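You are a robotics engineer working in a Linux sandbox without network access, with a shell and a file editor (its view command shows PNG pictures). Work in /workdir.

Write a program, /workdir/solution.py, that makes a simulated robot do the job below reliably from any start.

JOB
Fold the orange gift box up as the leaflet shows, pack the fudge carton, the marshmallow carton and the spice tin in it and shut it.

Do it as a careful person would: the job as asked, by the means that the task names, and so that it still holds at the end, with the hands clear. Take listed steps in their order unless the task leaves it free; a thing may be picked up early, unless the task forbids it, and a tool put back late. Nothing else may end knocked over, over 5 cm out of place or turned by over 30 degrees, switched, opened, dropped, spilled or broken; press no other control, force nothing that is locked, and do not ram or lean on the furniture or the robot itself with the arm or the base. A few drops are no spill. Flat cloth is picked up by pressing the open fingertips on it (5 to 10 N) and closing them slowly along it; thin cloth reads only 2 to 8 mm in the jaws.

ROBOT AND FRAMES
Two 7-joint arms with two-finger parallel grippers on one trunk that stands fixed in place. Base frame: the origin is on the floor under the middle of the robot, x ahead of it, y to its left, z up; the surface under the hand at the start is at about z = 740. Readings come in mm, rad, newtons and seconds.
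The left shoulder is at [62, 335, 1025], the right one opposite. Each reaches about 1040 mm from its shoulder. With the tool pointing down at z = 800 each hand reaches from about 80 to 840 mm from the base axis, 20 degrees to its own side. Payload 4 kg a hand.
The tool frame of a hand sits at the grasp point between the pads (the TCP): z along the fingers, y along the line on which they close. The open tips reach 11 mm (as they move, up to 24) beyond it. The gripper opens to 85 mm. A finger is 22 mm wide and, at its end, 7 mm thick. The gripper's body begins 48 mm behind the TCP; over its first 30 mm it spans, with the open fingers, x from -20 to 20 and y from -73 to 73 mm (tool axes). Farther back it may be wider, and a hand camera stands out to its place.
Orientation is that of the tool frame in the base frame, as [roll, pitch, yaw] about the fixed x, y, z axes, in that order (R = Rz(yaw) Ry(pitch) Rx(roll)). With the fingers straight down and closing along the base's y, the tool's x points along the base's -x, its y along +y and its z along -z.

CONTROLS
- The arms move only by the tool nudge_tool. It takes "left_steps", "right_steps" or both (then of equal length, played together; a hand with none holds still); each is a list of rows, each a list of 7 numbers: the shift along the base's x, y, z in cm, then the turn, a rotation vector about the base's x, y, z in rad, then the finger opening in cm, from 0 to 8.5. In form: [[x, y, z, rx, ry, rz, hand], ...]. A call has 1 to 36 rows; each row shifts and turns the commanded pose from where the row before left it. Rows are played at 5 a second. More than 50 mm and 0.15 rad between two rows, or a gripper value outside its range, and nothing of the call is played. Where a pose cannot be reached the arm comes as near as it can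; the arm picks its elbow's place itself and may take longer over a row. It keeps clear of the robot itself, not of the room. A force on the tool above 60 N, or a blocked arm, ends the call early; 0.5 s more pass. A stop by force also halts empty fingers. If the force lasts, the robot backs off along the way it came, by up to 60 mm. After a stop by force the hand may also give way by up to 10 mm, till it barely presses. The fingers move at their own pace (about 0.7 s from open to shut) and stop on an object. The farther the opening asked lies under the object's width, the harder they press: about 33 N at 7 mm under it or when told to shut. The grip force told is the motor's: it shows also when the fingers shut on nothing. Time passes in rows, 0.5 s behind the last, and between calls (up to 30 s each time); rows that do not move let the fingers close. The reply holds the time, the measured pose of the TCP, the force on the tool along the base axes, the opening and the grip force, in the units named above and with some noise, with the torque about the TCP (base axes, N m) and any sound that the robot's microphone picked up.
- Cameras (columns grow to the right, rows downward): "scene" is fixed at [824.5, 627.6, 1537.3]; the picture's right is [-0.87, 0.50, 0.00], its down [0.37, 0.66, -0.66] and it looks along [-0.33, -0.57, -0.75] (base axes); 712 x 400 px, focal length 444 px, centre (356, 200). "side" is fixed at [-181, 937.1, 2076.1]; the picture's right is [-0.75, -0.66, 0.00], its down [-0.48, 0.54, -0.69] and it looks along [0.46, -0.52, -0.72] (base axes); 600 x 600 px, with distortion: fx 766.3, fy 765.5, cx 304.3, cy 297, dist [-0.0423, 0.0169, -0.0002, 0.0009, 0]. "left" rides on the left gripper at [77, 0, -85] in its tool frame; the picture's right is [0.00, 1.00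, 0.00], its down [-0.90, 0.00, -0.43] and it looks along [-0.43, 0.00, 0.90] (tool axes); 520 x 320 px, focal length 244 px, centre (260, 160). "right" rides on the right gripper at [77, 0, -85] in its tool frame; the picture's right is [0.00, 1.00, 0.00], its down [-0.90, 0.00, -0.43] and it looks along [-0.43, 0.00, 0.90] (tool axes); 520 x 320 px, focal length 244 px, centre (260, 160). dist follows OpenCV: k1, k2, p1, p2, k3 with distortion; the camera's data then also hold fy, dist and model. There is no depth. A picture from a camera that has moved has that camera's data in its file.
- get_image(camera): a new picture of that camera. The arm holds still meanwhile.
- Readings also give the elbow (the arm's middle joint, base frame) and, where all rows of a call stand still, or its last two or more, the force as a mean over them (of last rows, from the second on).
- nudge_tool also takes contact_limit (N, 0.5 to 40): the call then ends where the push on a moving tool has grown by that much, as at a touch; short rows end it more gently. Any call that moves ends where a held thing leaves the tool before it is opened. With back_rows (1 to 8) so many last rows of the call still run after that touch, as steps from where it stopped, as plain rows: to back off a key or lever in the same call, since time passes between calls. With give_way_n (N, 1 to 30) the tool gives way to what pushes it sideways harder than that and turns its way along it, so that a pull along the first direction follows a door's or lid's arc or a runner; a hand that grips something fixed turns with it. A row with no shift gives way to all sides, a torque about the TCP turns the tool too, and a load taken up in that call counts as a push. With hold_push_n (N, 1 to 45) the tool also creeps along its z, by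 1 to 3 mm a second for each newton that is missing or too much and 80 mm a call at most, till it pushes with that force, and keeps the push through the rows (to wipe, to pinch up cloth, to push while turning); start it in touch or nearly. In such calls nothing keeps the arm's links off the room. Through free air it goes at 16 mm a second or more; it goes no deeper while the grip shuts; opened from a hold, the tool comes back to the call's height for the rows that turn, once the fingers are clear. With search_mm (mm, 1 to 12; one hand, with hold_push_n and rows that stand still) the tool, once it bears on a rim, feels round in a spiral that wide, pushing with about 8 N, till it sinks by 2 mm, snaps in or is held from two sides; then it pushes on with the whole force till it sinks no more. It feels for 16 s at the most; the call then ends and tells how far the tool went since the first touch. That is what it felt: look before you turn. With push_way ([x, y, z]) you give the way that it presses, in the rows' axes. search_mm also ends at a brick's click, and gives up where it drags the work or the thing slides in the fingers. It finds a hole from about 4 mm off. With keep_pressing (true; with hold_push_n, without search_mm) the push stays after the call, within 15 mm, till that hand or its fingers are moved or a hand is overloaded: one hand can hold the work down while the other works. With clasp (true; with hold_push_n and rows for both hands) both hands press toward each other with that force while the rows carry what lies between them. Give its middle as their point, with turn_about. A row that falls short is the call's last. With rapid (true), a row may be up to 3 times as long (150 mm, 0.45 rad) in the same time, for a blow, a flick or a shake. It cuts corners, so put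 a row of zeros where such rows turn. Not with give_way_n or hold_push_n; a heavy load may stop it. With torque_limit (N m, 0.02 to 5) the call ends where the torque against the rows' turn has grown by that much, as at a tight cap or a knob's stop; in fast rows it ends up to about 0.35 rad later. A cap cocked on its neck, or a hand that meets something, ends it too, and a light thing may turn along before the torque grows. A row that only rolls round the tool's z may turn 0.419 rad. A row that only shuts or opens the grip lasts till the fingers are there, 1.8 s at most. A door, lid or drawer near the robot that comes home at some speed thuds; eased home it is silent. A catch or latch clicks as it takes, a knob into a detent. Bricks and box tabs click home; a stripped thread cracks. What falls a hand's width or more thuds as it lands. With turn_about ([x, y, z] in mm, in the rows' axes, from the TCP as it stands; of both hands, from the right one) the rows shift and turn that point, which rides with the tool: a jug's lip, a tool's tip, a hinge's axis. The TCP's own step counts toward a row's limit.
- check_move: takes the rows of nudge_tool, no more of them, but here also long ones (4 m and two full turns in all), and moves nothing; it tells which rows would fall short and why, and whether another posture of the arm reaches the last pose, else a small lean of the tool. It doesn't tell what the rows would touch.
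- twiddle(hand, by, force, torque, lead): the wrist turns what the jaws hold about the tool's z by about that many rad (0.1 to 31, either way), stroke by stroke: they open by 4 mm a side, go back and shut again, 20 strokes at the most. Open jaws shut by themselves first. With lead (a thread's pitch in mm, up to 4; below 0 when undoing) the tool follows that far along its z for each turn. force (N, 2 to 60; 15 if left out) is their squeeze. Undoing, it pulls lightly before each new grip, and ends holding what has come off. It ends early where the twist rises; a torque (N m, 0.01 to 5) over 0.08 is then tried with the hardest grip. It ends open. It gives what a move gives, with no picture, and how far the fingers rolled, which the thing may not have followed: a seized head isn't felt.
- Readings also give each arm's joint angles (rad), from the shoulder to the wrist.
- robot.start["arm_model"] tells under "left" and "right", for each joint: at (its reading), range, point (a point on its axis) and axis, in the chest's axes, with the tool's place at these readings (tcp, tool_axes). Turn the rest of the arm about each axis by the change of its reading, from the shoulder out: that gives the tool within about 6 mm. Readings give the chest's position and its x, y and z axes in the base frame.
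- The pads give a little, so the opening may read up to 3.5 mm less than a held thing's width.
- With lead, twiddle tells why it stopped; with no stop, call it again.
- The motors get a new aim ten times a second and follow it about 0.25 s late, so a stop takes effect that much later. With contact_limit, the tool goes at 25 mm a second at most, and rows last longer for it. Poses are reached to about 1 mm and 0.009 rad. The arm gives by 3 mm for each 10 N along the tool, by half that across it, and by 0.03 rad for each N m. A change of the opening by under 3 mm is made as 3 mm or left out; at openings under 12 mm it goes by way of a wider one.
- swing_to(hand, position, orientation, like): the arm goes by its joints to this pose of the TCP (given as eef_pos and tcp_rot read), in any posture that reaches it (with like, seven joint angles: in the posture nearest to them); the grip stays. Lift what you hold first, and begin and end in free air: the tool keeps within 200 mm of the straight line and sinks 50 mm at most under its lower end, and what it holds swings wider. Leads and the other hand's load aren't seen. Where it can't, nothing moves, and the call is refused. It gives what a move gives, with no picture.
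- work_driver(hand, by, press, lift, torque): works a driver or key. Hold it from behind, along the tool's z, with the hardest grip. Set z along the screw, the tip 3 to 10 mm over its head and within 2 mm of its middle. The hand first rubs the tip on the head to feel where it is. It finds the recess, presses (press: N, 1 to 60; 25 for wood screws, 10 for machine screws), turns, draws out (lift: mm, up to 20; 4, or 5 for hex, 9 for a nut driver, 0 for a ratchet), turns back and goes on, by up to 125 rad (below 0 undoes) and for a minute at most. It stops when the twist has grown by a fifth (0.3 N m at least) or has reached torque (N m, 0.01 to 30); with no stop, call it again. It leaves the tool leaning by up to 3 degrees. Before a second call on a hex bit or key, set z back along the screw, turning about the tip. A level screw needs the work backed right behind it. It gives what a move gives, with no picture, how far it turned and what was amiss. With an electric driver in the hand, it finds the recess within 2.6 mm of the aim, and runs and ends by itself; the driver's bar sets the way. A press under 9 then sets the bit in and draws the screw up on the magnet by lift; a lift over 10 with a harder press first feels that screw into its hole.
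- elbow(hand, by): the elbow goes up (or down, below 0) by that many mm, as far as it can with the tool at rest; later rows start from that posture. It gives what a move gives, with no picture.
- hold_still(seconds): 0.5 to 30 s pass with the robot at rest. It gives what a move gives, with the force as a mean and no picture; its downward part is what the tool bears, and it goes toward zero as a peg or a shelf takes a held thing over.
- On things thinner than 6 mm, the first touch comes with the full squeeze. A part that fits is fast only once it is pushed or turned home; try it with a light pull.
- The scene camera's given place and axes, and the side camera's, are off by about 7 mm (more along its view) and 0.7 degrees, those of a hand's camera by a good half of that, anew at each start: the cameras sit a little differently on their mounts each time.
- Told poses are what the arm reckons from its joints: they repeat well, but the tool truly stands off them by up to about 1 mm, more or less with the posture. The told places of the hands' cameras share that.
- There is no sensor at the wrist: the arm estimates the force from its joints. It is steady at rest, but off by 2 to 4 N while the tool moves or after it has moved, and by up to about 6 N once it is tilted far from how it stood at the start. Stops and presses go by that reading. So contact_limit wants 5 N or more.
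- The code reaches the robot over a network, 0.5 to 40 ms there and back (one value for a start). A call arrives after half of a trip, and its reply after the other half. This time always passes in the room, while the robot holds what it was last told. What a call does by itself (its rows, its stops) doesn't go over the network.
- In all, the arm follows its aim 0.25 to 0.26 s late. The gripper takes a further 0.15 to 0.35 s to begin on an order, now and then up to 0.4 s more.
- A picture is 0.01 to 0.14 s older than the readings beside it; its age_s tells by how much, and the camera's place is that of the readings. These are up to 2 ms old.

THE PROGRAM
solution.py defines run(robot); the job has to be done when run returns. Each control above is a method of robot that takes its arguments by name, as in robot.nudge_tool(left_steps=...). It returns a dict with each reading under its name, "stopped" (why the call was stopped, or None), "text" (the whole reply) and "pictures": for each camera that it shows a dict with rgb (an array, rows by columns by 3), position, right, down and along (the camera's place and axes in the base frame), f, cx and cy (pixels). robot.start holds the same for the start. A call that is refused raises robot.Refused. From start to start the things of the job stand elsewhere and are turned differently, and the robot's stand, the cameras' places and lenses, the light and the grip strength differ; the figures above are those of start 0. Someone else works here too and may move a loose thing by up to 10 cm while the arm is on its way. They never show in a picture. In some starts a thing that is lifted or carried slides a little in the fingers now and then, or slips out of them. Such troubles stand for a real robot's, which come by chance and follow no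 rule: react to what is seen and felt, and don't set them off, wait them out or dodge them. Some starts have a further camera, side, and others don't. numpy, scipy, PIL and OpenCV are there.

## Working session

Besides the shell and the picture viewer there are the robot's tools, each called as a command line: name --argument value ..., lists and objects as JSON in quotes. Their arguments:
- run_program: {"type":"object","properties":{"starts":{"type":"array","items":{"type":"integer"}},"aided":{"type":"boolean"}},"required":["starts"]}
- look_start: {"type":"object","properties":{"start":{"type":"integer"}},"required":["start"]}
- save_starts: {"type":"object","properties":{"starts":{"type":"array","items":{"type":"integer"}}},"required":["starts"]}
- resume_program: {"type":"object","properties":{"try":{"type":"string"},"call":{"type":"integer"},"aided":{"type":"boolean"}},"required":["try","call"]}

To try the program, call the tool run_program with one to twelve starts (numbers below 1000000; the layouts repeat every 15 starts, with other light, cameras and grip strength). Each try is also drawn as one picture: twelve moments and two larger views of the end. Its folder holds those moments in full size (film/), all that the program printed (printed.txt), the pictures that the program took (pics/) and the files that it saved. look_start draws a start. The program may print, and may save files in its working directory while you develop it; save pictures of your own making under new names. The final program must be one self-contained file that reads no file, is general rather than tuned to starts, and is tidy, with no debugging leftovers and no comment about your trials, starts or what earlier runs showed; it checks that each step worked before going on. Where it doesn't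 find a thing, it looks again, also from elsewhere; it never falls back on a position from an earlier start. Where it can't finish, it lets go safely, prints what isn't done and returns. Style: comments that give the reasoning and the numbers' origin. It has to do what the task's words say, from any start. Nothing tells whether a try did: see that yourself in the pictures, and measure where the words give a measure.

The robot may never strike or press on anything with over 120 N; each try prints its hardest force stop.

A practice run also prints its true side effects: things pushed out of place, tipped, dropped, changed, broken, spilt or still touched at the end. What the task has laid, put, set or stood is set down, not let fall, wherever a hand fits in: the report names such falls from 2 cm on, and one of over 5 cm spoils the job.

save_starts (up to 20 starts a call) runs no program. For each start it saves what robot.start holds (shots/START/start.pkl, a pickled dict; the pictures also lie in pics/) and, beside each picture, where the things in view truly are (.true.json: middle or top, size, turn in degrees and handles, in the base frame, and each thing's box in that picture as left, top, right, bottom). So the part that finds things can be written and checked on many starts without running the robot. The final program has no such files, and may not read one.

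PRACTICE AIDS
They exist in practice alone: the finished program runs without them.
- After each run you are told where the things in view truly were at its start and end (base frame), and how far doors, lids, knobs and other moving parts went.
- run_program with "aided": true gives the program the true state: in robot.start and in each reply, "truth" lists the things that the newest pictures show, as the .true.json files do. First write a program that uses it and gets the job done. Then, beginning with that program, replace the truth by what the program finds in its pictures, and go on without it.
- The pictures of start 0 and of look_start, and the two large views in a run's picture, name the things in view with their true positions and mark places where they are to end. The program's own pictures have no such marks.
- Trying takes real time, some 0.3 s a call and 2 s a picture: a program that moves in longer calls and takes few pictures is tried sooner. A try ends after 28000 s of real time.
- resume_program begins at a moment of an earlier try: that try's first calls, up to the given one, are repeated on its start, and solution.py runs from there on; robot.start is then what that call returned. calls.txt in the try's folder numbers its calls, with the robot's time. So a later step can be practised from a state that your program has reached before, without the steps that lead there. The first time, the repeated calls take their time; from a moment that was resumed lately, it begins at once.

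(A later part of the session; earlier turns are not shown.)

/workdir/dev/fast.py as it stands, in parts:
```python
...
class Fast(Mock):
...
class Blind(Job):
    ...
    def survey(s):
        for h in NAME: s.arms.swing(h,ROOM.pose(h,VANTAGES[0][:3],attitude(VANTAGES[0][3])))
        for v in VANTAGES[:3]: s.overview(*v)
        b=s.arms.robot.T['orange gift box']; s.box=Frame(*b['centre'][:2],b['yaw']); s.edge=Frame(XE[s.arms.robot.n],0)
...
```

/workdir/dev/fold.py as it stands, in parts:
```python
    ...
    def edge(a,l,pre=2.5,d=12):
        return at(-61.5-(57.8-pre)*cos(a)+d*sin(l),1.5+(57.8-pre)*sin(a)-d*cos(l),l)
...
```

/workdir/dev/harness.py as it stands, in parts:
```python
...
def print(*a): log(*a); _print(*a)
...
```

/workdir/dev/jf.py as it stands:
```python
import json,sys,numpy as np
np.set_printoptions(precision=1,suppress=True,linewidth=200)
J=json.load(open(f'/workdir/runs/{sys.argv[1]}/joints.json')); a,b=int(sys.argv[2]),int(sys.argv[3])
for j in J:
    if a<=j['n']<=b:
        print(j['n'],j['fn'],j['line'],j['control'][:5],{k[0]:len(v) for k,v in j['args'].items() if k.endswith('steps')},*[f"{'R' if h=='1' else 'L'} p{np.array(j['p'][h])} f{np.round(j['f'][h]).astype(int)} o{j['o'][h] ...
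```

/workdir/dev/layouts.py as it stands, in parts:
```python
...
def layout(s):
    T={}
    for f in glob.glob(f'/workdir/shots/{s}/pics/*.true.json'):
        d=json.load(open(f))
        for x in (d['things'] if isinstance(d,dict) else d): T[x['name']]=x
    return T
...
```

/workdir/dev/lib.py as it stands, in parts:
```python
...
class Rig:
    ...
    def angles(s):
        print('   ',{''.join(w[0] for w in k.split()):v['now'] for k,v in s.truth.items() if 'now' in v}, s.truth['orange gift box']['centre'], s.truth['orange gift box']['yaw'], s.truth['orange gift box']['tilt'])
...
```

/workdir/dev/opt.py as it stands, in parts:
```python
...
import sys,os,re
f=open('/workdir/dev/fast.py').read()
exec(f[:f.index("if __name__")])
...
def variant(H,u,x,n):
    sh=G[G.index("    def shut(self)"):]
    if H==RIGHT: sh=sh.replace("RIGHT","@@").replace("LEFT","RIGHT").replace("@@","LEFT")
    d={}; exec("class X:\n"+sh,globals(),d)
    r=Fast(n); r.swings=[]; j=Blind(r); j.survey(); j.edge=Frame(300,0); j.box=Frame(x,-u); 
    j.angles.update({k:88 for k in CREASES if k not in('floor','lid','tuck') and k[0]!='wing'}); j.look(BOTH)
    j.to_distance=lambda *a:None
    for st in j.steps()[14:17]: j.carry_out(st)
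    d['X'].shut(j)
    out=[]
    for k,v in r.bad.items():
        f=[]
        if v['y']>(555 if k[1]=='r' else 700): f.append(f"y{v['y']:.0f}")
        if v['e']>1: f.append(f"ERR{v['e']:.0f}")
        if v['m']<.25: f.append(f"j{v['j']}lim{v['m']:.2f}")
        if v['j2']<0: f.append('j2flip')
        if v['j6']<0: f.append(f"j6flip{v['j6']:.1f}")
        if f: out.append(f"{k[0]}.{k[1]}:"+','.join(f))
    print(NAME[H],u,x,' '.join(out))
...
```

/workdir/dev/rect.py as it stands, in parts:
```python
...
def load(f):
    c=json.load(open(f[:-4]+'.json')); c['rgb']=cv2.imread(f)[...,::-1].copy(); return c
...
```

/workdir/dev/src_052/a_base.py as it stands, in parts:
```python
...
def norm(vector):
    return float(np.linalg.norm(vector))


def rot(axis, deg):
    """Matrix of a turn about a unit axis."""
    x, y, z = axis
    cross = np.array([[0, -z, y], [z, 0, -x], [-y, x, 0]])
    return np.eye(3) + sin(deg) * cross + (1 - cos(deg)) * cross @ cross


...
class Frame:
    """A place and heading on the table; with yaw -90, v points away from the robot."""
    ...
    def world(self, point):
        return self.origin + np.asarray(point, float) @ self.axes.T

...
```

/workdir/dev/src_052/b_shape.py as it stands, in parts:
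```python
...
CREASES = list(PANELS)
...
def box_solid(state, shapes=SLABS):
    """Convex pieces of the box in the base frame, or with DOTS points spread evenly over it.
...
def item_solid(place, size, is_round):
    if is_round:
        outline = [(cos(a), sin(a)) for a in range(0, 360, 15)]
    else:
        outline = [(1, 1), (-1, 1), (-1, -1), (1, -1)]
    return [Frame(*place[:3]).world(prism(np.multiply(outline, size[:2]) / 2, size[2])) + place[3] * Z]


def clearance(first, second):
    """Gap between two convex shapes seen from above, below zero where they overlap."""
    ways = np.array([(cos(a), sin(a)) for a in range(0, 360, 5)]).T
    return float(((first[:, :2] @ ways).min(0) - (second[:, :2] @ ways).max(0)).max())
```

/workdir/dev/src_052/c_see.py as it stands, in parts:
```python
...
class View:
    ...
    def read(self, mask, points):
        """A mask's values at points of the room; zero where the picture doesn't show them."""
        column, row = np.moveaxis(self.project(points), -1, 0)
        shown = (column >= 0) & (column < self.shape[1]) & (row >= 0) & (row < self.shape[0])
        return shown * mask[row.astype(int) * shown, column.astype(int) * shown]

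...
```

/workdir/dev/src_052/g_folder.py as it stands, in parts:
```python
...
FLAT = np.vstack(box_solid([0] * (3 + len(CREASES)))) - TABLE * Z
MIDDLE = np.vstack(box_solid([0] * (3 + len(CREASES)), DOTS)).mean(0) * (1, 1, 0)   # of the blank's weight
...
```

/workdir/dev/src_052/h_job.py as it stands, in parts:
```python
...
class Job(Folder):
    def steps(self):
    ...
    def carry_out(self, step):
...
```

View /workdir/runs/052_start60/film.png

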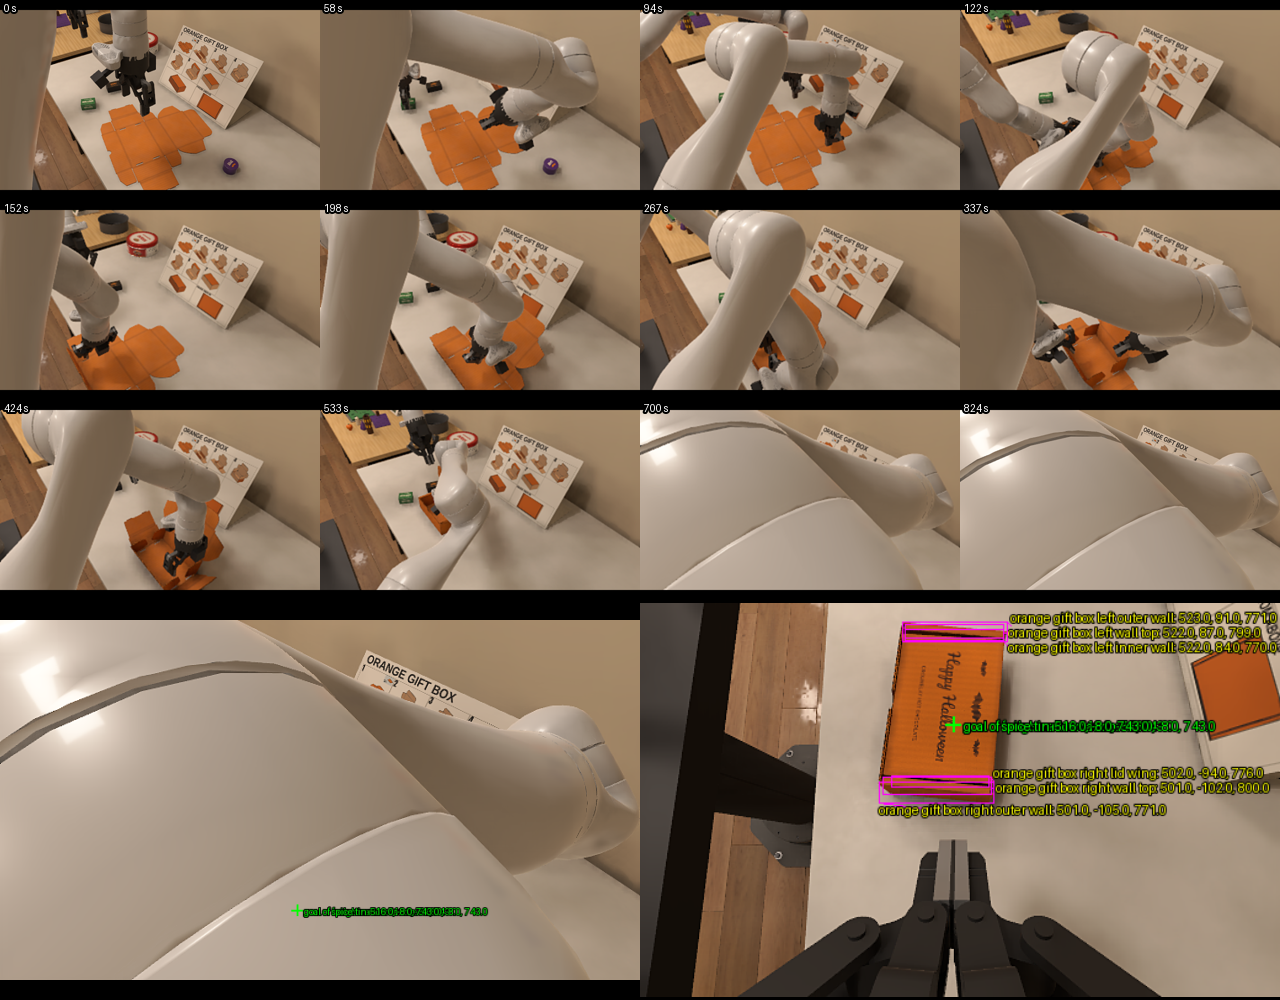

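```bash
cd /workdir; sed -n '/STEP 12/,/STEP 13/p' runs/052_start74/log.txt | cut -c1-220; python dev/jf.py 052_start74 320 328; echo; sed -n '/STEP 0/,/STEP 1 /p' runs/052_start62/log.txt | cut -c1-200 | tail -22; ls *.png | head -50
```

```text
STEP 12 pack the marshmallow carton #319 t=655.80 real=939
  #321 fudge [0.66, 0.51, 0.48] no
  #321 marsh [0.78, 0.78] [487.8 407.7  46.5] 42 [ 0.8 -1.3 -0.5]
  #326 pack:894 TEXT ['stopped in row 10 (left hand): the held thing left the tool; the commanded pose is now the measured one']
pack the marshmallow carton: the load has slipped from the fingers
  #333 look q0.91 at [518.   -1.1 -89.9] err[ 0.  -2.1  0.1] fr91 ba89 Rfe88 Rbe87 Ro91/90 Rt95/86 Ri87/93 Lfe96/90 Lbe93 Lw7/7 Lo90/90 Lt95/85 Li87/95
pack the marshmallow carton: not done yet
  #335 fudge [0.59, 0.48, 0.46] no
  #335 marsh [0.84, 0.58, 0.45] [483.4 363.  -15. ] 42 [ 0.4 -1.  -1. ]
  #337 fudge [0.38, 0.35, 0.34] no
  #337 marsh [0.76, 0.76, 0.54] [483.  363.  -13.5] 42 [-0.  -1.   0.5]
  #344 look q0.99 at [518.8  -0.1 -90. ] err[ 0.8 -1.1  0. ] fr90 ba89 Rfe84 Rbe87 Ro87/90 Rt95/86 Ri87 Lfe96/90 Lbe93/90 Lw7/7 Lo91/90 Lt95/85 Li87/95
  #348 set_down:822 TEXT ["stopped in row 3 (left hand): the force on the tool changed by as much as was asked; the commanded pose now lies on the row's line, as far along as the tool got"]
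  #351 fudge [0.74, 0.74, 0.56] [517.3  49.5  -0.6] 42 [-0.7 -1.5 -0.6]
  #351 marsh [0.86, 0.86, 0.67] [513.3  -2.8   0. ] 42 [ 0.3 -0.8  0. ]
  #351 spice [0.19, 0.18] no
  #355 look q0.98 at [519.2   1.6 -90. ] err[ 0.2 -1.4 -0. ] fr91 ba89 Rfe87 Rbe87 Ro90/90 Rt95/86 Ri87 Lfe96/90 Lbe93/90 Lw7/7 Lo91/90 Lt95/85 Li87/95
STEP 13 pack the spice tin #355 t=737.00 real=1066
320 take 794 nudge {'l': 24, 'r': 24} R p[ 518.4 -183.5 1006.2] f[ 3  2 -2] o0 L p[486.5 406.5 882. ] f[-1  0 -1] o85
322 take 802 nudge {'l': 2} R p[ 518.3 -183.5 1006.2] f[ 2 -1 -2] o0 L p[486.6 406.3 813. ] f[0 0 2] o66
323 take 803 nudge {'l': 1} R p[ 518.4 -183.5 1006.2] f[ 2  0 -2] o0 L p[486.9 406.6 772.4] f[0 2 1] o66
324 take 806 nudge {'l': 1} R p[ 518.4 -183.5 1006.2] f[ 2 -1 -2] o0 L p[486.9 406.6 772.6] f[0 2 1] o42
325 take 809 nudge {'l': 2} R p[ 518.4 -183.5 1006.2] f[ 2 -1 -2] o0 L p[486.2 406.7 817.4] f[-2  1 -1] o42
326 pack 894 nudge {'l': 28} R p[ 518.4 -183.5 1006.2] f[ 3 -1 -3] o0 L p[480.9 352.9 819. ] f[ 0  1 -1] o31
327 try_to 1410 nudge {'r': 1} R p[ 518.3 -183.5 1006.2] f[ 3 -1 -3] o20 L p[480.9 352.9 819. ] f[0 1 0] o34
328 try_to 1410 nudge {'l': 1} R p[ 518.4 -183.6 1006.2] f[ 3 -1 -3] o20 L p[480.9 352.9 819. ] f[0 1 0] o54

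  #15 fudge [0.87, 0.87, 0.42] [693.2 334.4  -9.9] 42 [-0.8  1.4  0.1]
  #15 marsh [0.85, 0.81, 0.8] [534.2 277.1  30. ] 42 [0.2 1.1 0. ]
  #15 spice [0.78, 0.77, 0.75] [ 601.6 -183.9    0. ] 49 [-0.4  0.1 55. ]
  #17 fudge [0.76, 0.76, 0.76] [693.1 333.9 -10.2] 42 [-0.9  0.9 -0.2]
  #17 marsh [0.51, 0.37] no
  #23 set_down:822 TEXT ["stopped in row 8 (left hand): the force on the tool changed by as much as was asked; the commanded pose now lies on the row's line, as far along as the tool got"]
  #27 fudge [0.42, 0.33, 0.27] no
  #27 marsh [0.8, 0.8, 0.6] [533.2 277.1  30.9] 42 [-0.8  1.1  0.9]
  #33 set_down:822 TEXT ["stopped in row 8 (left hand): the force on the tool changed by as much as was asked; the commanded pose now lies on the row's line, as far along as the tool got"]
  #37 fudge [0.4, 0.39, 0.39] no
  #37 spice [0.77, 0.77] [ 601.  -184.3    0. ] 49 [-1.  -0.3 55. ]
  #42 put:829 TEXT ['stopped in row 5 (right hand): the held thing left the tool; the commanded pose is now the measured one']
move the things to be packed aside: the load has slipped from the fingers
  #49 look q0.99 at [547.3  72.8  57.8] err[-0.7  0.8 -0.2]
move the things to be packed aside: not done yet
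  #51 fudge [0.41, 0.41, 0.36] no
  #51 spice [0.75, 0.4, 0.22] [ 598.6 -243.1    0. ] 49 [-1.4 -0.1 53. ]
  #53 fudge [0.4, 0.4, 0.4] no
  #53 spice [0.77, 0.77, 0.4] [ 599.2 -243.1    0. ] 49 [-0.8 -0.1 53. ]
  #59 set_down:822 TEXT ["stopped in row 8 (right hand): the force on the tool changed by as much as was asked; the commanded pose now lies on the row's line, as far along as the tool got"]
  #64 look q0.97 at [547.2  73.4  57.7] err[-0.8  1.4 -0.3]
STEP 1 raise the front wall #64 t=148.20 real=228
tmp_a.png
```

```bash
cd /workdir; grep -l "slipped" runs/*/log.txt runs/*/printed.txt 2>/dev/null; grep -n -B6 -A8 "slipped" runs/047_start55/log.txt | cut -c1-200; python dev/jf.py 052_start62 38 43; ls runs/052_start60/pics | head -5; ls runs/052_start60/pics | tail -3; cat runs/052_start60/printed.txt | tail -5
```

```text
runs/047_start55/log.txt
runs/052_start62/log.txt
runs/052_start74/log.txt
runs/047_start55/printed.txt
runs/052_start62/printed.txt
runs/052_start74/printed.txt
71-  #307 look q0.98 at [518.7  53.4 -90.2] err[-0.3  0.4 -0.2] fr91 ba89 Rfe83 Rbe83 Ro90/90 Rt94/85 Ri87/94 Lfe101 Lbe94/90 Lw7/7 Lo91/90 Lt94/92 Li87/87
72-  #310 look q0.99 at [518.6  52.8 -90.4] err[-0.4 -0.2 -0.4] fr91 ba89 Rfe84 Rbe84/90 Ro89/90 Rt94/85 Ri87/94 Lfe101 Lbe94 Lw7/7 Lo91/90 Lt94/92 Li87/87
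73-STEP 11 pack the fudge carton #310 t=626.40 real=1053
74-  #312 fudge [0.84, 0.84, 0.84] [547.  400.6 -90.6] 42 [0.  0.6 0.4]
75-  #312 marsh [0.84, 0.84, 0.6] [668.9 400.3 -53.4] 42 [ 0.9  0.3 -0.4]
76-  #317 pack:894 TEXT ['stopped in row 8 (left hand): the held thing left the tool; the commanded pose is now the measured one']
77:pack the fudge carton: the load has slipped from the fingers
78-  #324 look q0.97 at [518.3  52.8 -90.3] err[-0.7 -0.2 -0.3] fr91 ba88 Rfe83 Rbe84 Ro89/90 Rt94/85 Ri87/94 Lfe100 Lbe93/90 Lw7/7 Lo91/90 Lt94/92 Li87/87
79-pack the fudge carton: not done yet
80-  #326 fudge [0.79, 0.79, 0.54] [509.2 345.8  39.6] 42 [ 0.2 -0.2 -1.4]
81-  #326 marsh [0.84, 0.84, 0.61] [670.1 400.3 -53.4] 42 [ 2.1  0.3 -0.4]
82-  #328 fudge [0.82, 0.81, 0.56] [509.3 345.4  39.9] 42 [ 0.3 -0.6 -1.1]
83-  #335 look q0.99 at [518.2  52.1 -89.9] err[-0.8 -0.9  0.1] fr91 ba89 Rfe84 Rbe85 Ro87/90 Rt94/85 Ri87 Lfe100/90 Lbe93/90 Lw7/7 Lo90/90 Lt94/92 Li87/87
84-  #339 set_down:822 TEXT ["stopped in row 6 (left hand): the force on the tool changed by as much as was asked; the commanded pose now lies on the row's line, as far along as the tool got"]
85-  #342 fudge [0.79, 0.71, 0.56] [513.6  86.7  -0.6] 42 [ 0.6 -0.3 -0.6]
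38 take 802 nudge {'r': 2} R p[ 601.6 -184.5  812.8] f[1 0 0] o73 L p[ 547.   257.  1004.9] f[-1 -2  2] o0
39 take 803 nudge {'r': 1} R p[ 601.7 -184.4  772.9] f[ 1 -2  1] o73 L p[ 547.   257.  1004.9] f[-1 -2  2] o0
40 take 806 nudge {'r': 1} R p[ 601.8 -184.3  773. ] f[ 0 -2  1] o49 L p[ 547.   257.  1004.8] f[-1 -2  2] o0
41 take 809 nudge {'r': 2} R p[ 600.7 -184.6  818.3] f[ 1  0 -1] o49 L p[ 547.   256.9 1004.8] f[-1 -2  3] o0
42 put 829 nudge {'r': 8} R p[ 600.1 -331.9  817.7] f[ 0 -1  0] o41 L p[ 547.   257.  1004.8] f[-2 -2  3] o0
43 try_to 1410 nudge {'r': 1} R p[ 600.3 -331.9  817.6] f[0 0 0] o61 L p[ 547.   257.  1004.9] f[-2 -2  3] o0
000_left.json
000_left.png
000_right.json
000_right.png
000_scene.json
433_right.png
434_left.json
434_left.png
STEP 18 END #388 t=823.90 real=1206
```

View /workdir/tmp_a.png

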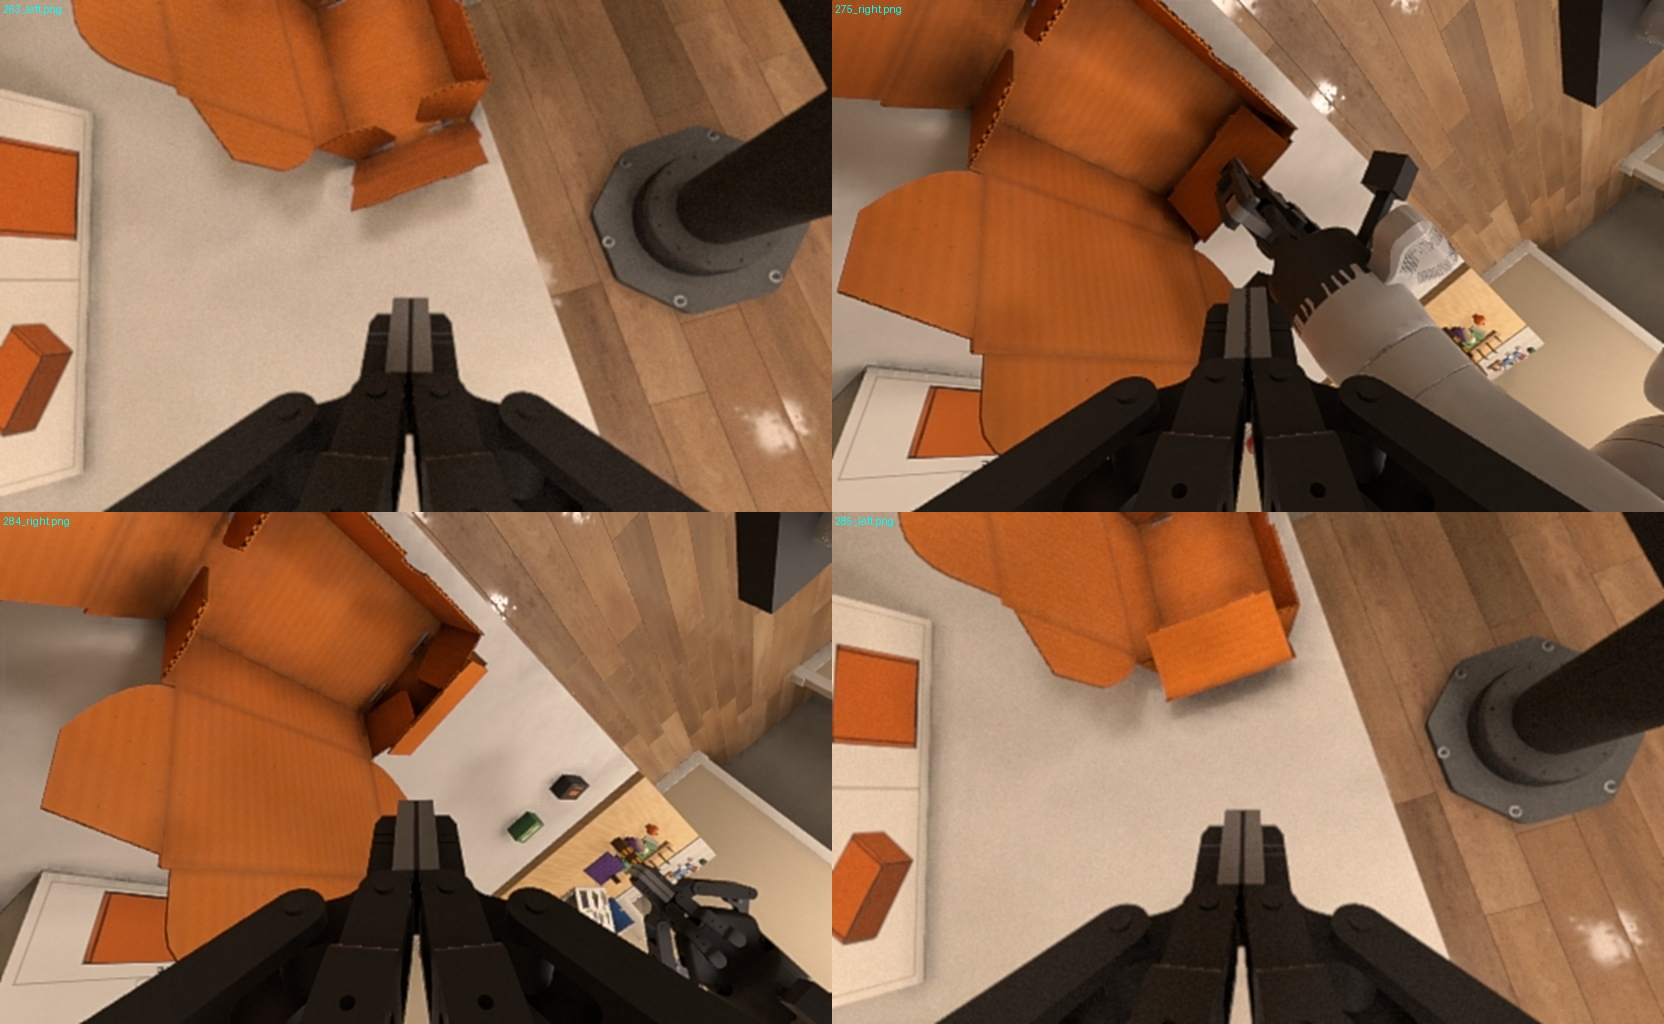

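```bash
cd /workdir; python - <<'E'
import json,glob,numpy as np,cv2
# find the hand picture in which the leaflet is largest and whole
best=[]
for f in glob.glob('runs/052_start6[06]/pics/*_*.json'):
    d=json.load(open(f))
    if 'true' in f: continue
    best.append(f)
print(len(best), open(best[0]).read()[:400])
E
ls shots/0 shots/0/pics; python -c "
import json;d=json.load(open('shots/0/pics/000_scene.true.json'))
t=d['things'] if isinstance(d,dict) else d
print([x for x in t if 'leaf' in x['name'].lower()] , [x['name'] for x in t if 'gift' not in x['name']])"
```

```text
196 {"position": [510.3, -257.4, 1032.1], "right": [-1.0, -0.0008, -0.0023], "down": [-0.0025, 0.4975, 0.8674], "along": [0.0005, 0.8674, -0.4975], "f": 244.4, "cx": 260.0, "cy": 160.0, "age_s": 0.018}
shots/0:
pics
start.pkl

shots/0/pics:
000_left.json
000_left.png
000_left.true.json
000_right.json
000_right.png
000_right.true.json
000_scene.json
000_scene.png
000_scene.true.json
000_side.json
000_side.png
000_side.true.json
[] ['fudge carton', 'marshmallow carton', 'spice tin']
```

```bash
cd /workdir; python - <<'E'
import json,glob,numpy as np,cv2
out=[]
for run,xe in (('052_start60',340),('052_start66',482),('052_start71',295)):
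  for f in sorted(glob.glob(f'runs/{run}/pics/*_*.json')):
    if 'true' in f: continue
    d=json.load(open(f)); p=np.array(d['position']); A=np.column_stack([d[k] for k in('right','down','along')])
    s=(np.array([xe+540,0,850])-p)@A
    if s[2]>50:
        px=d['f']*s[:2]/s[2]
        out.append((abs(px[0])/260+abs(px[1])/160+s[2]/500,f))
out.sort(); print(out[:6])
ims=[cv2.resize(cv2.imread(f.replace('.json','.png')),None,fx=2,fy=2,interpolation=cv2.INTER_CUBIC) for _,f in out[:40] if 'scene' not in f and 'side' not in f][:1]
im=cv2.imread('runs/052_start60/pics/000_scene.png'); print(im.shape)
h,w=im.shape[:2]; c=im[int(.05*h):int(.68*h),int(.45*w):int(.85*w)]; c=cv2.resize(c,(1040,int(1040*c.shape[0]/c.shape[1])),interpolation=cv2.INTER_CUBIC)
cv2.imwrite('tmp_a.png',np.vstack(ims+[c]))
E
```

```text
[(np.float64(1.6130247256865962), 'runs/052_start71/pics/381_left.json'), (np.float64(1.6178533193022324), 'runs/052_start71/pics/239_left.json'), (np.float64(1.6368561016903682), 'runs/052_start71/pics/262_left.json'), (np.float64(1.6460782290710323), 'runs/052_start71/pics/423_left.json'), (np.float64(1.646812250374298), 'runs/052_start71/pics/303_right.json'), (np.float64(1.6600442559002513), 'runs/052_start71/pics/335_left.json')]
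(400, 712, 3)
```

View /workdir/tmp_a.png

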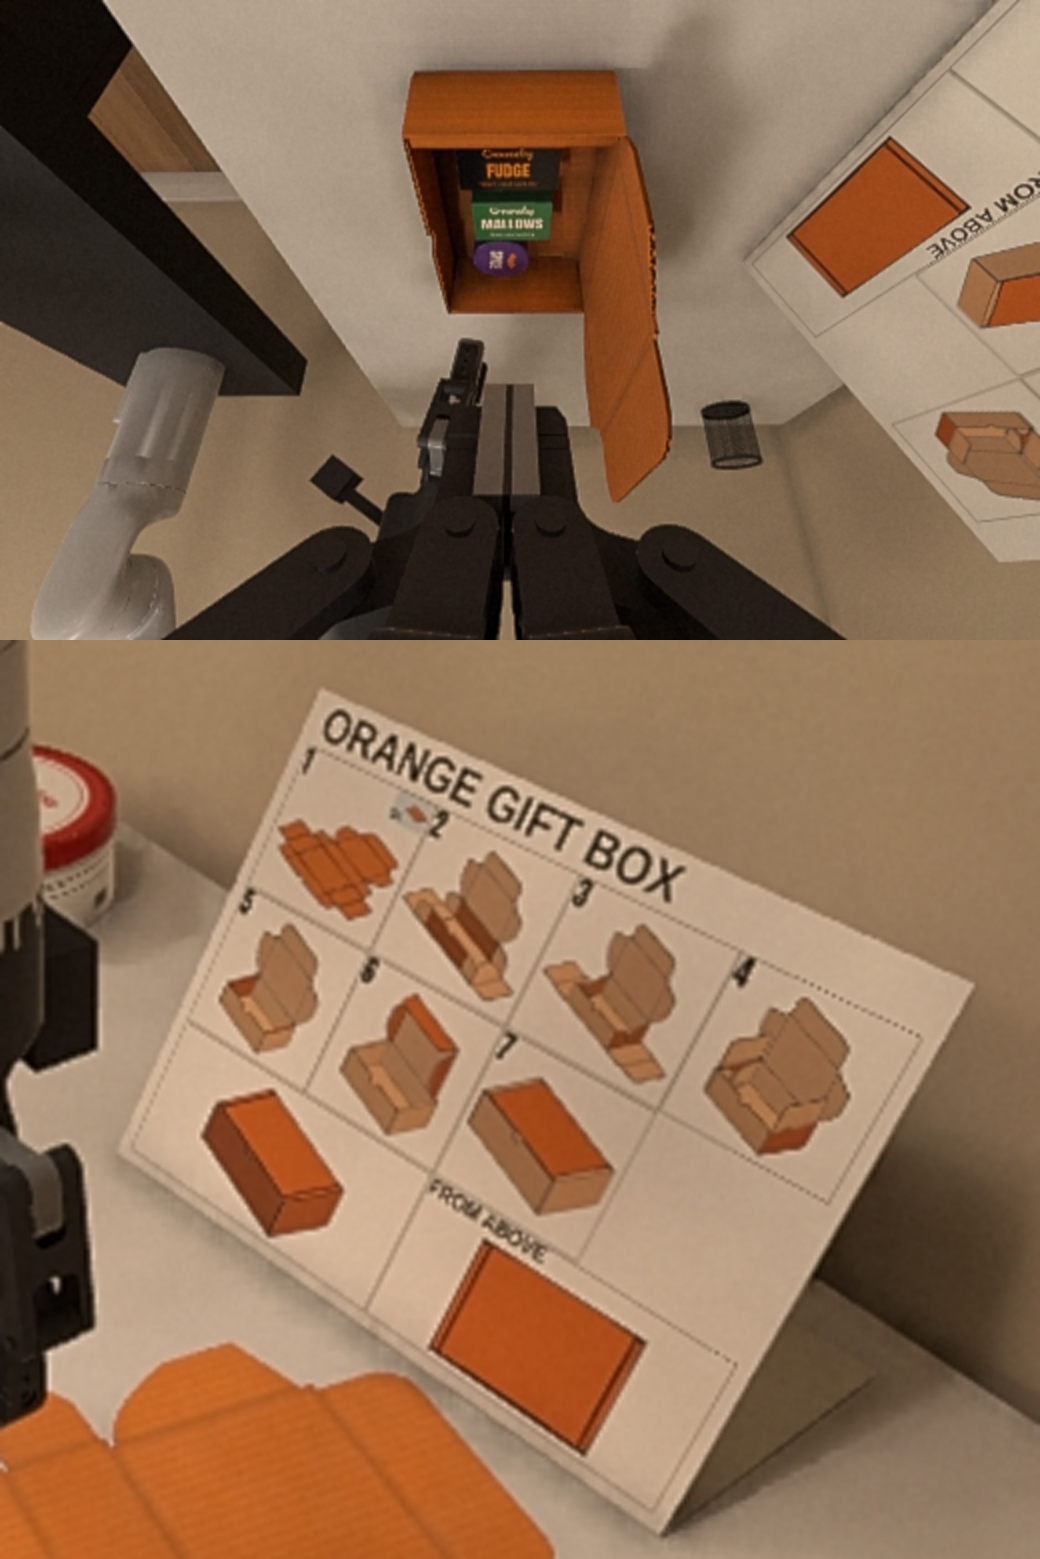

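```bash
cd /workdir; cat dev/layouts.py; python - <<'E'
import glob
exec(''.join(open(f).read() for f in sorted(glob.glob('/workdir/src/*.py'))))
import sys; sys.path.insert(0,'dev'); from layouts import layout
XE=[340,391,342,390,437,392,482,280,489,339,290,295,437,320,335]
np.set_printoptions(precision=0,suppress=True,linewidth=200)
for n in range(15):
    T=layout(n); b=T['orange gift box']; F=Frame(*b['centre'][:2],b['yaw']); O=F.world(FLAT); c=F.world((0,85,0))
    s=f"{n:2d} xe{XE[n]} ctr {c[0]-XE[n]:4.0f} {c[1]:4.0f} yaw {b['yaw']:5.0f} x {O[:,0].min()-XE[n]:4.0f}..{O[:,0].max()-XE[n]:4.0f}"
    for k in ('fudge carton','marshmallow carton','spice tin'):
        p=np.array(T[k]['centre']); s+=f" | {p[0]-XE[n]:4.0f} {p[1]:4.0f} ({p[1]-c[1]:4.0f}) d{np.linalg.norm(O[:,:2]-p[:2],axis=1).min():4.0f}"
    print(s)
E
for s in 60 62 65 66 69 71 73 74; do grep look runs/052_start$s/log.txt | tail -1 | cut -c1-200; done
```

```text
import json,glob,numpy as np
XE=[335,395,345,410,437,385,490,280,505,355,290,295,420,320,335]
def layout(s):
    T={}
    for f in glob.glob(f'/workdir/shots/{s}/pics/*.true.json'):
        d=json.load(open(f))
        for x in (d['things'] if isinstance(d,dict) else d): T[x['name']]=x
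    return T
if __name__=='__main__':
    for s in range(15):
        T=layout(s); b=T['orange gift box']; c=np.array(b['centre'][:2]); a=np.radians(b['yaw']); u=np.array([np.cos(a),np.sin(a)]); v=np.array([-u[1],u[0]])
        P=sorted([c+127*v+k*121*u for k in (1,-1)],key=lambda p:p[1])
        print(s,'xe',XE[s],c,'rel',(b['yaw']+90+180)%360-180,'pins',[p.round().tolist() for p in P],'reach',round(np.linalg.norm(P[0]-[62,-335])),round(np.linalg.norm(P[1]-[62,335])),[(k[0],T[k]['centre'][:2]) for k in ('fudge carton','marshmallow carton','spice tin') if k in T], [k for k in T if 'gift' not in k and 'carton' not in k and 'spice' not in k])
 0 xe340 ctr  269   36 yaw  -100 x   50.. 482 |  265  407 ( 371) d 143 |  113  354 ( 318) d  96 |  382 -229 (-265) d 110
 1 xe391 ctr  244  -81 yaw  -115 x    9.. 458 |  373  424 ( 505) d 291 |   81  183 ( 264) d  74 |  233 -372 (-291) d 134
 2 xe342 ctr  134  117 yaw    58 x  -76.. 372 |  352  333 ( 216) d  78 |  192  276 ( 159) d  23 |  260 -184 (-301) d  88
 3 xe390 ctr  201   23 yaw   161 x    4.. 454 |  131  378 ( 355) d 126 |  211  411 ( 388) d 168 |  332 -220 (-243) d  88
 4 xe437 ctr  239  -29 yaw   -95 x   27.. 449 |  335  188 ( 217) d  90 |  243  263 ( 292) d  73 |  129 -516 (-487) d 273
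 5 xe392 ctr  132  -87 yaw   128 x  -73.. 377 |  330  240 ( 327) d 158 |  218  343 ( 430) d 199 |  311 -400 (-313) d 160
 6 xe482 ctr  213    3 yaw   -92 x    5.. 421 |  339  184 ( 181) d  51 |   85  359 ( 356) d 130 |  301 -246 (-249) d 111
 7 xe280 ctr  227  -74 yaw    48 x   27.. 477 |  207  185 ( 259) d  73 |  340  148 ( 222) d  97 |  261 -448 (-374) d 137
 8 xe489 ctr  197   -6 yaw   -73 x  -31.. 413 |  160  268 ( 274) d  92 |  386  201 ( 207) d  78 |  279 -248 (-242) d  52
 9 xe339 ctr  194    6 yaw     4 x  -24.. 424 |  150  394 ( 388) d 191 |  240  284 ( 278) d  69 |  321 -229 (-235) d  42
10 xe290 ctr  209  -49 yaw    20 x   14.. 462 |  265  225 ( 274) d  79 |  410  321 ( 370) d 234 |  408 -303 (-254) d 102
11 xe295 ctr  253  188 yaw   -56 x   14.. 462 |  344  458 ( 270) d 100 |  226  419 ( 231) d  74 |  251 -171 (-359) d  99
12 xe437 ctr  184  -99 yaw  -165 x  -64.. 388 |  251  300 ( 399) d 173 |  215  200 ( 299) d  78 |  158 -392 (-293) d  80
13 xe320 ctr  189   21 yaw   148 x    5.. 449 |  332  405 ( 384) d 198 |  170  419 ( 398) d 160 |  301 -218 (-239) d  87
14 xe335 ctr  149    3 yaw    76 x  -66.. 373 |  275  347 ( 344) d 143 |  152  409 ( 406) d 216 |  420 -315 (-318) d 179
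  #388 look q1.00 at [511.8  -6.7 -96.3] err[-0.2  0.3 -0.3] fr90 ba92 li93 tu89 Rfe90 Rbe89/90 Rw79/89 Ro91/90 Rt94/83 Ri87/96 Lfe90/90 Lbe91/90 Lw83/88 Lo91/90 Lt96/94 Li87/86
  #443 look q0.99 at [518.2   3.  -91.6] err[-0.8  1.   0.4] fr90 ba92 li94 tu89 Rfe92/90 Rbe91/90 Rw83/89 Ro91/90 Rt96/90 Ri87/89 Lfe93/90 Lbe88 Lw87/89 Lo91/90 Lt96/86 Li87/93
  #411 look q1.00 at [509.5  -5.7 -95.9] err[ 0.5 -0.7  0.1] fr90 ba92 li92 tu89 Rfe89 Rbe89/90 Rw80/89 Ro90/90 Rt94/91 Ri87/88 Lfe95/90 Lbe92/90 Lw88/88 Lo91/90 Lt96/88 Li87/92
  #400 look q0.99 at [548.9  -7.7 -96.8] err[-0.1 -0.7  0.2] fr90 ba93 li93 tu89 Rfe91 Rbe89/90 Rw82/89 Ro90/90 Rt93/89 Ri87/90 Lfe96/90 Lbe90/90 Lw82/88 Lo91/90 Lt94/87 Li87/93
  #394 look q1.00 at [513.1  -5.2 -93.4] err[ 0.1  0.8 -0.4] fr90 ba92 li94 tu89 Rfe89/90 Rbe90/90 Rw80/89 Ro90/90 Rt94/91 Ri87/88 Lfe92/90 Lbe89 Lw85/89 Lo91/90 Lt96/90 Li87/89
  #391 look q0.99 at [507.1  -4.2 -95.2] err[-0.9  0.8 -0.2] fr90 ba92 li94 tu89 Rfe93/90 Rbe88/90 Rw83/89 Ro90/90 Rt96/82 Ri87/97 Lfe92/90 Lbe89 Lw81/88 Lo91/90 Lt97/94 Li87/86
  #396 look q1.00 at [511.7  -1.  -93.9] err[-1.3  1.   0.1] fr90 ba92 li93 tu89 Rfe89/90 Rbe89/90 Rw78/89 Ro91/90 Rt94/84 Ri87/96 Lfe91/90 Lbe89 Lw83/88 Lo90/90 Lt95/91 Li87/89
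  #431 look q1.00 at [515.9  -6.4 -90.2] err[-0.1 -1.4 -0.2] fr90 ba92 li91 tu89 Rfe89/90 Rbe88/90 Rw80/89 Ro90/90 Rt96/85 Ri87/94 Lfe95/90 Lbe92 Lw81/89 Lo90/90 Lt96/83 Li87/96
```

```bash
cd /workdir; cat > dev/rand.py <<'E'
# random layouts like the 15 known ones; steps 0-1 and the picks, kinematics only
import sys,io,contextlib
f=open('/workdir/dev/fast.py').read()
exec(f[:f.index("if __name__")])
def draw(seed):
    g=np.random.default_rng(seed); xe=g.uniform(275,500)
    while 1:
        yaw=g.uniform(-180,180); c=np.array([xe+g.uniform(125,275),g.uniform(-120,190),0]); o=c-rot(Z,yaw)@(0,85,0); F=Frame(*o[:2],yaw)
        O=F.world(FLAT)
        if o[0]-xe>110 and o[0]-xe<260 and O[:,0].max()-xe<485 and O[:,0].min()-xe>-80: break
    S=box_solid([*o[:2],yaw]+[0]*len(CREASES)); T={'orange gift box':dict(centre=o,yaw=yaw)}; P=[]
    for k,size,y in (('fudge carton',(70,42,30),(145,465)),('marshmallow carton',(60,42,32),(145,465)),('spice tin',(49,49,32),(-520,-165))):
        for _ in range(999):
            p=[xe+g.uniform(80,420),g.uniform(*y),g.uniform(-180,180),0]; s=item_solid(p,size,k[0]=='s')[0]
            if min(clearance(s,x) for x in S)>8 and all(clearance(s,x)>25 for x in P) and p[0]<890: break
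        P.append(s); T[k]=dict(centre=p[:2],yaw=p[2])
    return xe,T
def one(seed):
    xe,T=draw(seed); r=Fast(seed%15); r.swings=[]; r.T=T; XE[r.n]=xe; j=Blind(r); out=io.StringIO(); drag=[]
    d=j.drag_blank; j.drag_blank=lambda:(drag.append(1),d(),setattr(j,'box',Frame(*(j.box.origin+.4*(j.edge.world((0,170,0))-j.box.world(MIDDLE)))[:2],j.box.yaw)))
    sb=j.slide_blank; N=[]; j.slide_blank=lambda g:(N.append(1),sb(g))
    with contextlib.redirect_stdout(out):
        try:
            j.survey(); S=j.steps()
            for k in (0,1): j.carry_out(S[k])
            if 'pack' in ARG:
                j.angles.update({k:88 for k in CREASES if k not in('floor','lid','tuck') and k[0]!='wing'})
                for k in (10,11,12,13): j.carry_out(S[k])
        except Trouble as t: print('STOP',t)
    fl=[]
    for k,v in r.bad.items():
        f=[]
        if v['y']>(570 if k[1]=='r' else 700): f.append(f"y{v['y']:.0f}")
        if v['e']>2: f.append(f"ERR{v['e']:.0f}")
        if v['j2']<0: f.append('j2flip')
        if f: fl.append(f"{k[0]}.{k[1]}:"+','.join(f))
    txt=list(dict.fromkeys(out.getvalue().splitlines()))
    return seed,xe,T,len(N),len(drag),txt,fl
if __name__=='__main__':
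    from multiprocessing import Pool
    a,b=[int(x) for x in ARG if x.isdigit()]; ns=[]
    for seed,xe,T,n,dr,txt,fl in Pool(2).imap(one,range(a,b)):
        ns.append(n)
        if dr or txt or fl or n>3: print(seed,f'xe{xe:.0f}',[(k[0],*(int(x) for x in (*v['centre'][:2],v['yaw']))) for k,v in T.items()],'strokes',n,'drag',dr,txt[:3],fl)
    print('strokes',np.bincount(ns))
E
time python dev/rand.py 0 150 pack | cut -c1-420
```

```text
14 xe462 [('o', 627, 92, -50), ('f', 619, 353, 169), ('m', 797, 457, 93), ('s', 855, -397, 91)] strokes 1 drag 0 [] ['front_wall.l:ERR6']
39 xe388 [('o', 554, -107, 14), ('f', 664, 398, -125), ('m', 545, 445, 59), ('s', 727, -285, -103)] strokes 1 drag 0 [] ['front_wall.l:ERR69']
48 xe362 [('o', 612, 25, 34), ('f', 664, 421, 32), ('m', 662, 293, -42), ('s', 682, -205, -124)] strokes 2 drag 0 [] ['front_wall.l:ERR72']
63 xe401 [('o', 559, 121, 177), ('f', 578, 277, 176), ('m', 489, 459, -28), ('s', 646, -237, 125)] strokes 1 drag 0 [] ['front_wall.l:ERR56']
74 xe476 [('o', 713, 3, 7), ('f', 810, 455, 100), ('m', 608, 433, -143), ('s', 625, -428, -51)] strokes 5 drag 3 [] []
76 xe456 [('o', 691, 188, 174), ('f', 848, 381, 140), ('m', 669, 434, -53), ('s', 596, -354, -11)] strokes 5 drag 3 [] []
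79 xe482 [('o', 708, -32, -154), ('f', 591, 185, -8), ('m', 689, 178, 43), ('s', 609, -313, 149)] strokes 2 drag 1 [] []
86 xe413 [('o', 554, 33, -116), ('f', 618, 398, 165), ('m', 538, 274, -56), ('s', 543, -422, -56)] strokes 1 drag 0 [] ['front_wall.l:ERR4']
90 xe359 [('o', 582, 68, 70), ('f', 483, 412, 3), ('m', 664, 365, -81), ('s', 721, -497, 149)] strokes 2 drag 0 [] ['front_wall.l:ERR89']
92 xe410 [('o', 643, -26, -166), ('f', 491, 348, -164), ('m', 541, 209, -1), ('s', 634, -356, 65)] strokes 2 drag 1 [] []
93 xe497 [('o', 713, -67, 15), ('f', 726, 389, -168), ('m', 774, 245, -124), ('s', 713, -459, 71)] strokes 5 drag 3 [] []
96 xe439 [('o', 683, -174, 11), ('f', 845, 435, -96), ('m', 796, 204, -130), ('s', 661, -464, 20)] strokes 4 drag 2 [] []
100 xe463 [('o', 679, -176, 34), ('f', 873, 335, 104), ('m', 876, 236, 46), ('s', 881, -341, 97)] strokes 2 drag 0 [] ['clear_table/park.l:y705']
110 xe484 [('o', 722, -49, 4), ('f', 645, 425, -155), ('m', 780, 301, 50), ('s', 713, -266, 72)] strokes 0 drag 0 ['move the things to be packed aside: there is no free place for the marshmallow carton', 'move the things to be packed aside: not done yet', 'STOP four tries have failed'] []
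120 xe467 [('o', 716, -26, 27), ('f', 673, 458, 52), ('m', 558, 295, -55), ('s', 613, -321, -50)] strokes 2 drag 0 [] ['front_wall.l:ERR26']
133 xe494 [('o', 680, -26, 4), ('f', 871, 328, 38), ('m', 840, 221, -141), ('s', 796, -199, 86)] strokes 28 drag 28 ["raise the front wall: the blank could not be laid at the table's edge", 'raise the front wall: not done yet', 'STOP four tries have failed'] []
134 xe493 [('o', 701, 36, 1), ('f', 675, 399, 90), ('m', 791, 442, -147), ('s', 791, -454, -171)] strokes 28 drag 28 ["raise the front wall: the blank could not be laid at the table's edge", 'raise the front wall: not done yet', 'STOP four tries have failed'] []
strokes [ 1 79 63  1  1  3  0  0  0  0  0  0  0  0  0  0  0  0  0  0  0  0  0  0  0  0  0  0  2]
real	6m20.820s
user	12m19.651s
sys	0m4.431s
```

```bash
cd /workdir; sed -i "s/^def one(seed):/def one(seed):\n    Fast.where=deep if 'deep' in ARG else Fast.where/; s/^def draw(seed):/def deep(s): return '\/'.join([f.name for f in traceback.extract_stack() if f.filename=='<string>' and f.name not in ('<module>','run','carry_out','call','move','go','grip','carry','rep','where','nudge_tool','swing_to','elbow','note','swing','<dictcomp>','<listcomp>')][:4])\ndef draw(seed):/" dev/rand.py; python dev/rand.py 39 40 deep t=front_wall | cut -c1-250 | head -50;  python dev/rand.py 90 91 deep t=front_wall | cut -c1-250 | grep " l \|ERR"
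```

```text
39 xe388 [('o', 554, -107, 14), ('f', 664, 398, -125), ('m', 545, 445, 59), ('s', 727, -285, -103)] strokes 1 drag 0 ['front_wall/line_up/slide_blank r [ 0.1  1.1 -0.4  0.6  0.4  1.3  1.4] [ 439. -279. 1200.]', 'front_wall/line_up/slide_blank l [ 1. 
strokes [0 1]
90 xe359 [('o', 582, 68, 70), ('f', 483, 412, 3), ('m', 664, 365, -81), ('s', 721, -497, 149)] strokes 2 drag 0 ['front_wall/line_up/slide_blank r [ 0.4  0.8  0.   1.3 -0.   1.  -0.7] [ 351. -215. 1306.]', 'front_wall/line_up/slide_blank l [ 0.1  0.6
```

```bash
cd /workdir; sed -i "s/    txt=list(dict.fromkeys(out.getvalue().splitlines()))/    txt=list(dict.fromkeys(out.getvalue().splitlines()))\n    if TRACE: print(out.getvalue()); txt=[]/" dev/rand.py; python dev/rand.py 39 40 deep t=front_wall | cut -c1-250 | grep " l \|ERR";  python dev/rand.py 90 91 deep t=front_wall | cut -c1-250 | grep " l \|ERR"
```

```text
front_wall/line_up/slide_blank l [ 1.   0.6  0.3  1.7 -0.2  0.8 -2.4] [ 200.  120. 1361.]
front_wall/line_up/slide_blank l [ 1.   0.8  0.3  1.8 -0.3  0.7 -2.4] [ 226.   94. 1331.]
front_wall/line_up/slide_blank l [ 0.9  0.8  0.3  1.7 -0.3  0.7 -2.3] [ 241.   89. 1319.]
front_wall/line_up/slide_blank l [ 0.2  1.  -0.3  1.3  0.3  0.9 -0.6] [ 397.  256. 1266.]
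front_wall/line_up/slide_blank l [ 0.2  0.9 -0.3  1.3  0.3  1.  -0.5] [ 377.  274. 1296.]
front_wall/line_up/look/settle l [-0.6  0.5 -0.8  1.7 -0.3  1.   0.1] [ 210.  445. 1401.]
front_wall/poise l [-0.3  0.4 -0.3  1.7 -0.5  1.1  1.8] [ 206.  386. 1416.]
front_wall/poise/look/settle l [-0.3  0.4 -0.3  1.7 -0.5  1.1  1.8] [ 206.  386. 1416.]
front_wall l [ 1.8  1.1  1.   2.3  1.  -0.3 -0.7] [ -21.  -29. 1228.]
front_wall l [ 1.4  0.8  0.8  2.1  1.4 -0.1 -0.8] [ 108.   22. 1308.]
front_wall l [-0.7  0.5 -0.9  1.7 -0.3  1.   1.6] [ 212.  462. 1395.]
39 xe388 [('o', 554, -107, 14), ('f', 664, 398, -125), ('m', 545, 445, 59), ('s', 727, -285, -103)] strokes 1 drag 0 [] ['front_wall.l:ERR69']
front_wall/line_up/slide_blank l [ 0.1  0.6 -0.1  1.8  0.1  0.8  0. ] [ 295.  311. 1373.]
front_wall/line_up/slide_blank l [ 0.1  0.7 -0.1  1.8  0.1  0.6  0. ] [ 334.  302. 1343.]
front_wall/line_up/slide_blank l [ 0.2  0.7 -0.1  1.8  0.1  0.6 -0. ] [ 342.  289. 1334.]
front_wall/line_up/slide_blank l [ 0.2  1.1 -0.4  1.   0.4  1.1  0.9] [ 423.  244. 1220.]
front_wall/line_up/slide_blank l [ 0.2  1.1 -0.4  0.9  0.4  1.2  0.9] [ 414.  249. 1236.]
front_wall/line_up/look/settle l [-0.5  0.6 -0.9  1.5 -0.1  1.   1.3] [ 278.  451. 1364.]
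front_wall/line_up/slide_blank l [ 0.9  0.5  0.3  1.9 -0.2  0.7 -2.1] [ 205.  165. 1383.]
front_wall/line_up/slide_blank l [ 0.8  0.7  0.2  1.9 -0.3  0.6 -2.1] [ 240.  137. 1353.]
front_wall/line_up/slide_blank l [ 0.8  0.7  0.2  1.9 -0.3  0.6 -2.1] [ 256.  132. 1340.]
front_wall/line_up/slide_blank l [ 0.2  0.9 -0.3  1.4  0.3  0.8 -0.6] [ 385.  256. 1282.]
front_wall/line_up/slide_blank l [ 0.2  0.8 -0.3  1.4  0.3  1.  -0.5] [ 362.  276. 1313.]
front_wall/line_up/look/settle l [-0.7  0.4 -0.8  1.8 -0.4  1.   0.1] [ 185.  439. 1412.]
front_wall/poise l [-0.3  0.3 -0.3  1.8 -0.6  1.1  1.9] [ 182.  376. 1425.]
front_wall/poise/look/settle l [-0.3  0.3 -0.3  1.8 -0.6  1.1  1.9] [ 182.  376. 1425.]
front_wall l [ 1.4  0.8  0.3  2.3  2.   0.4 -1.6] [ 110.   38. 1324.]
front_wall l [ 1.3  0.7  0.6  2.2  1.8  0.1 -1.2] [ 132.   63. 1342.]
front_wall l [-0.6  0.4 -0.7  1.8 -0.4  1.   1.8] [ 183.  419. 1417.]
90 xe359 [('o', 582, 68, 70), ('f', 483, 412, 3), ('m', 664, 365, -81), ('s', 721, -497, 149)] strokes 2 drag 0 [] ['front_wall.l:ERR89']
```

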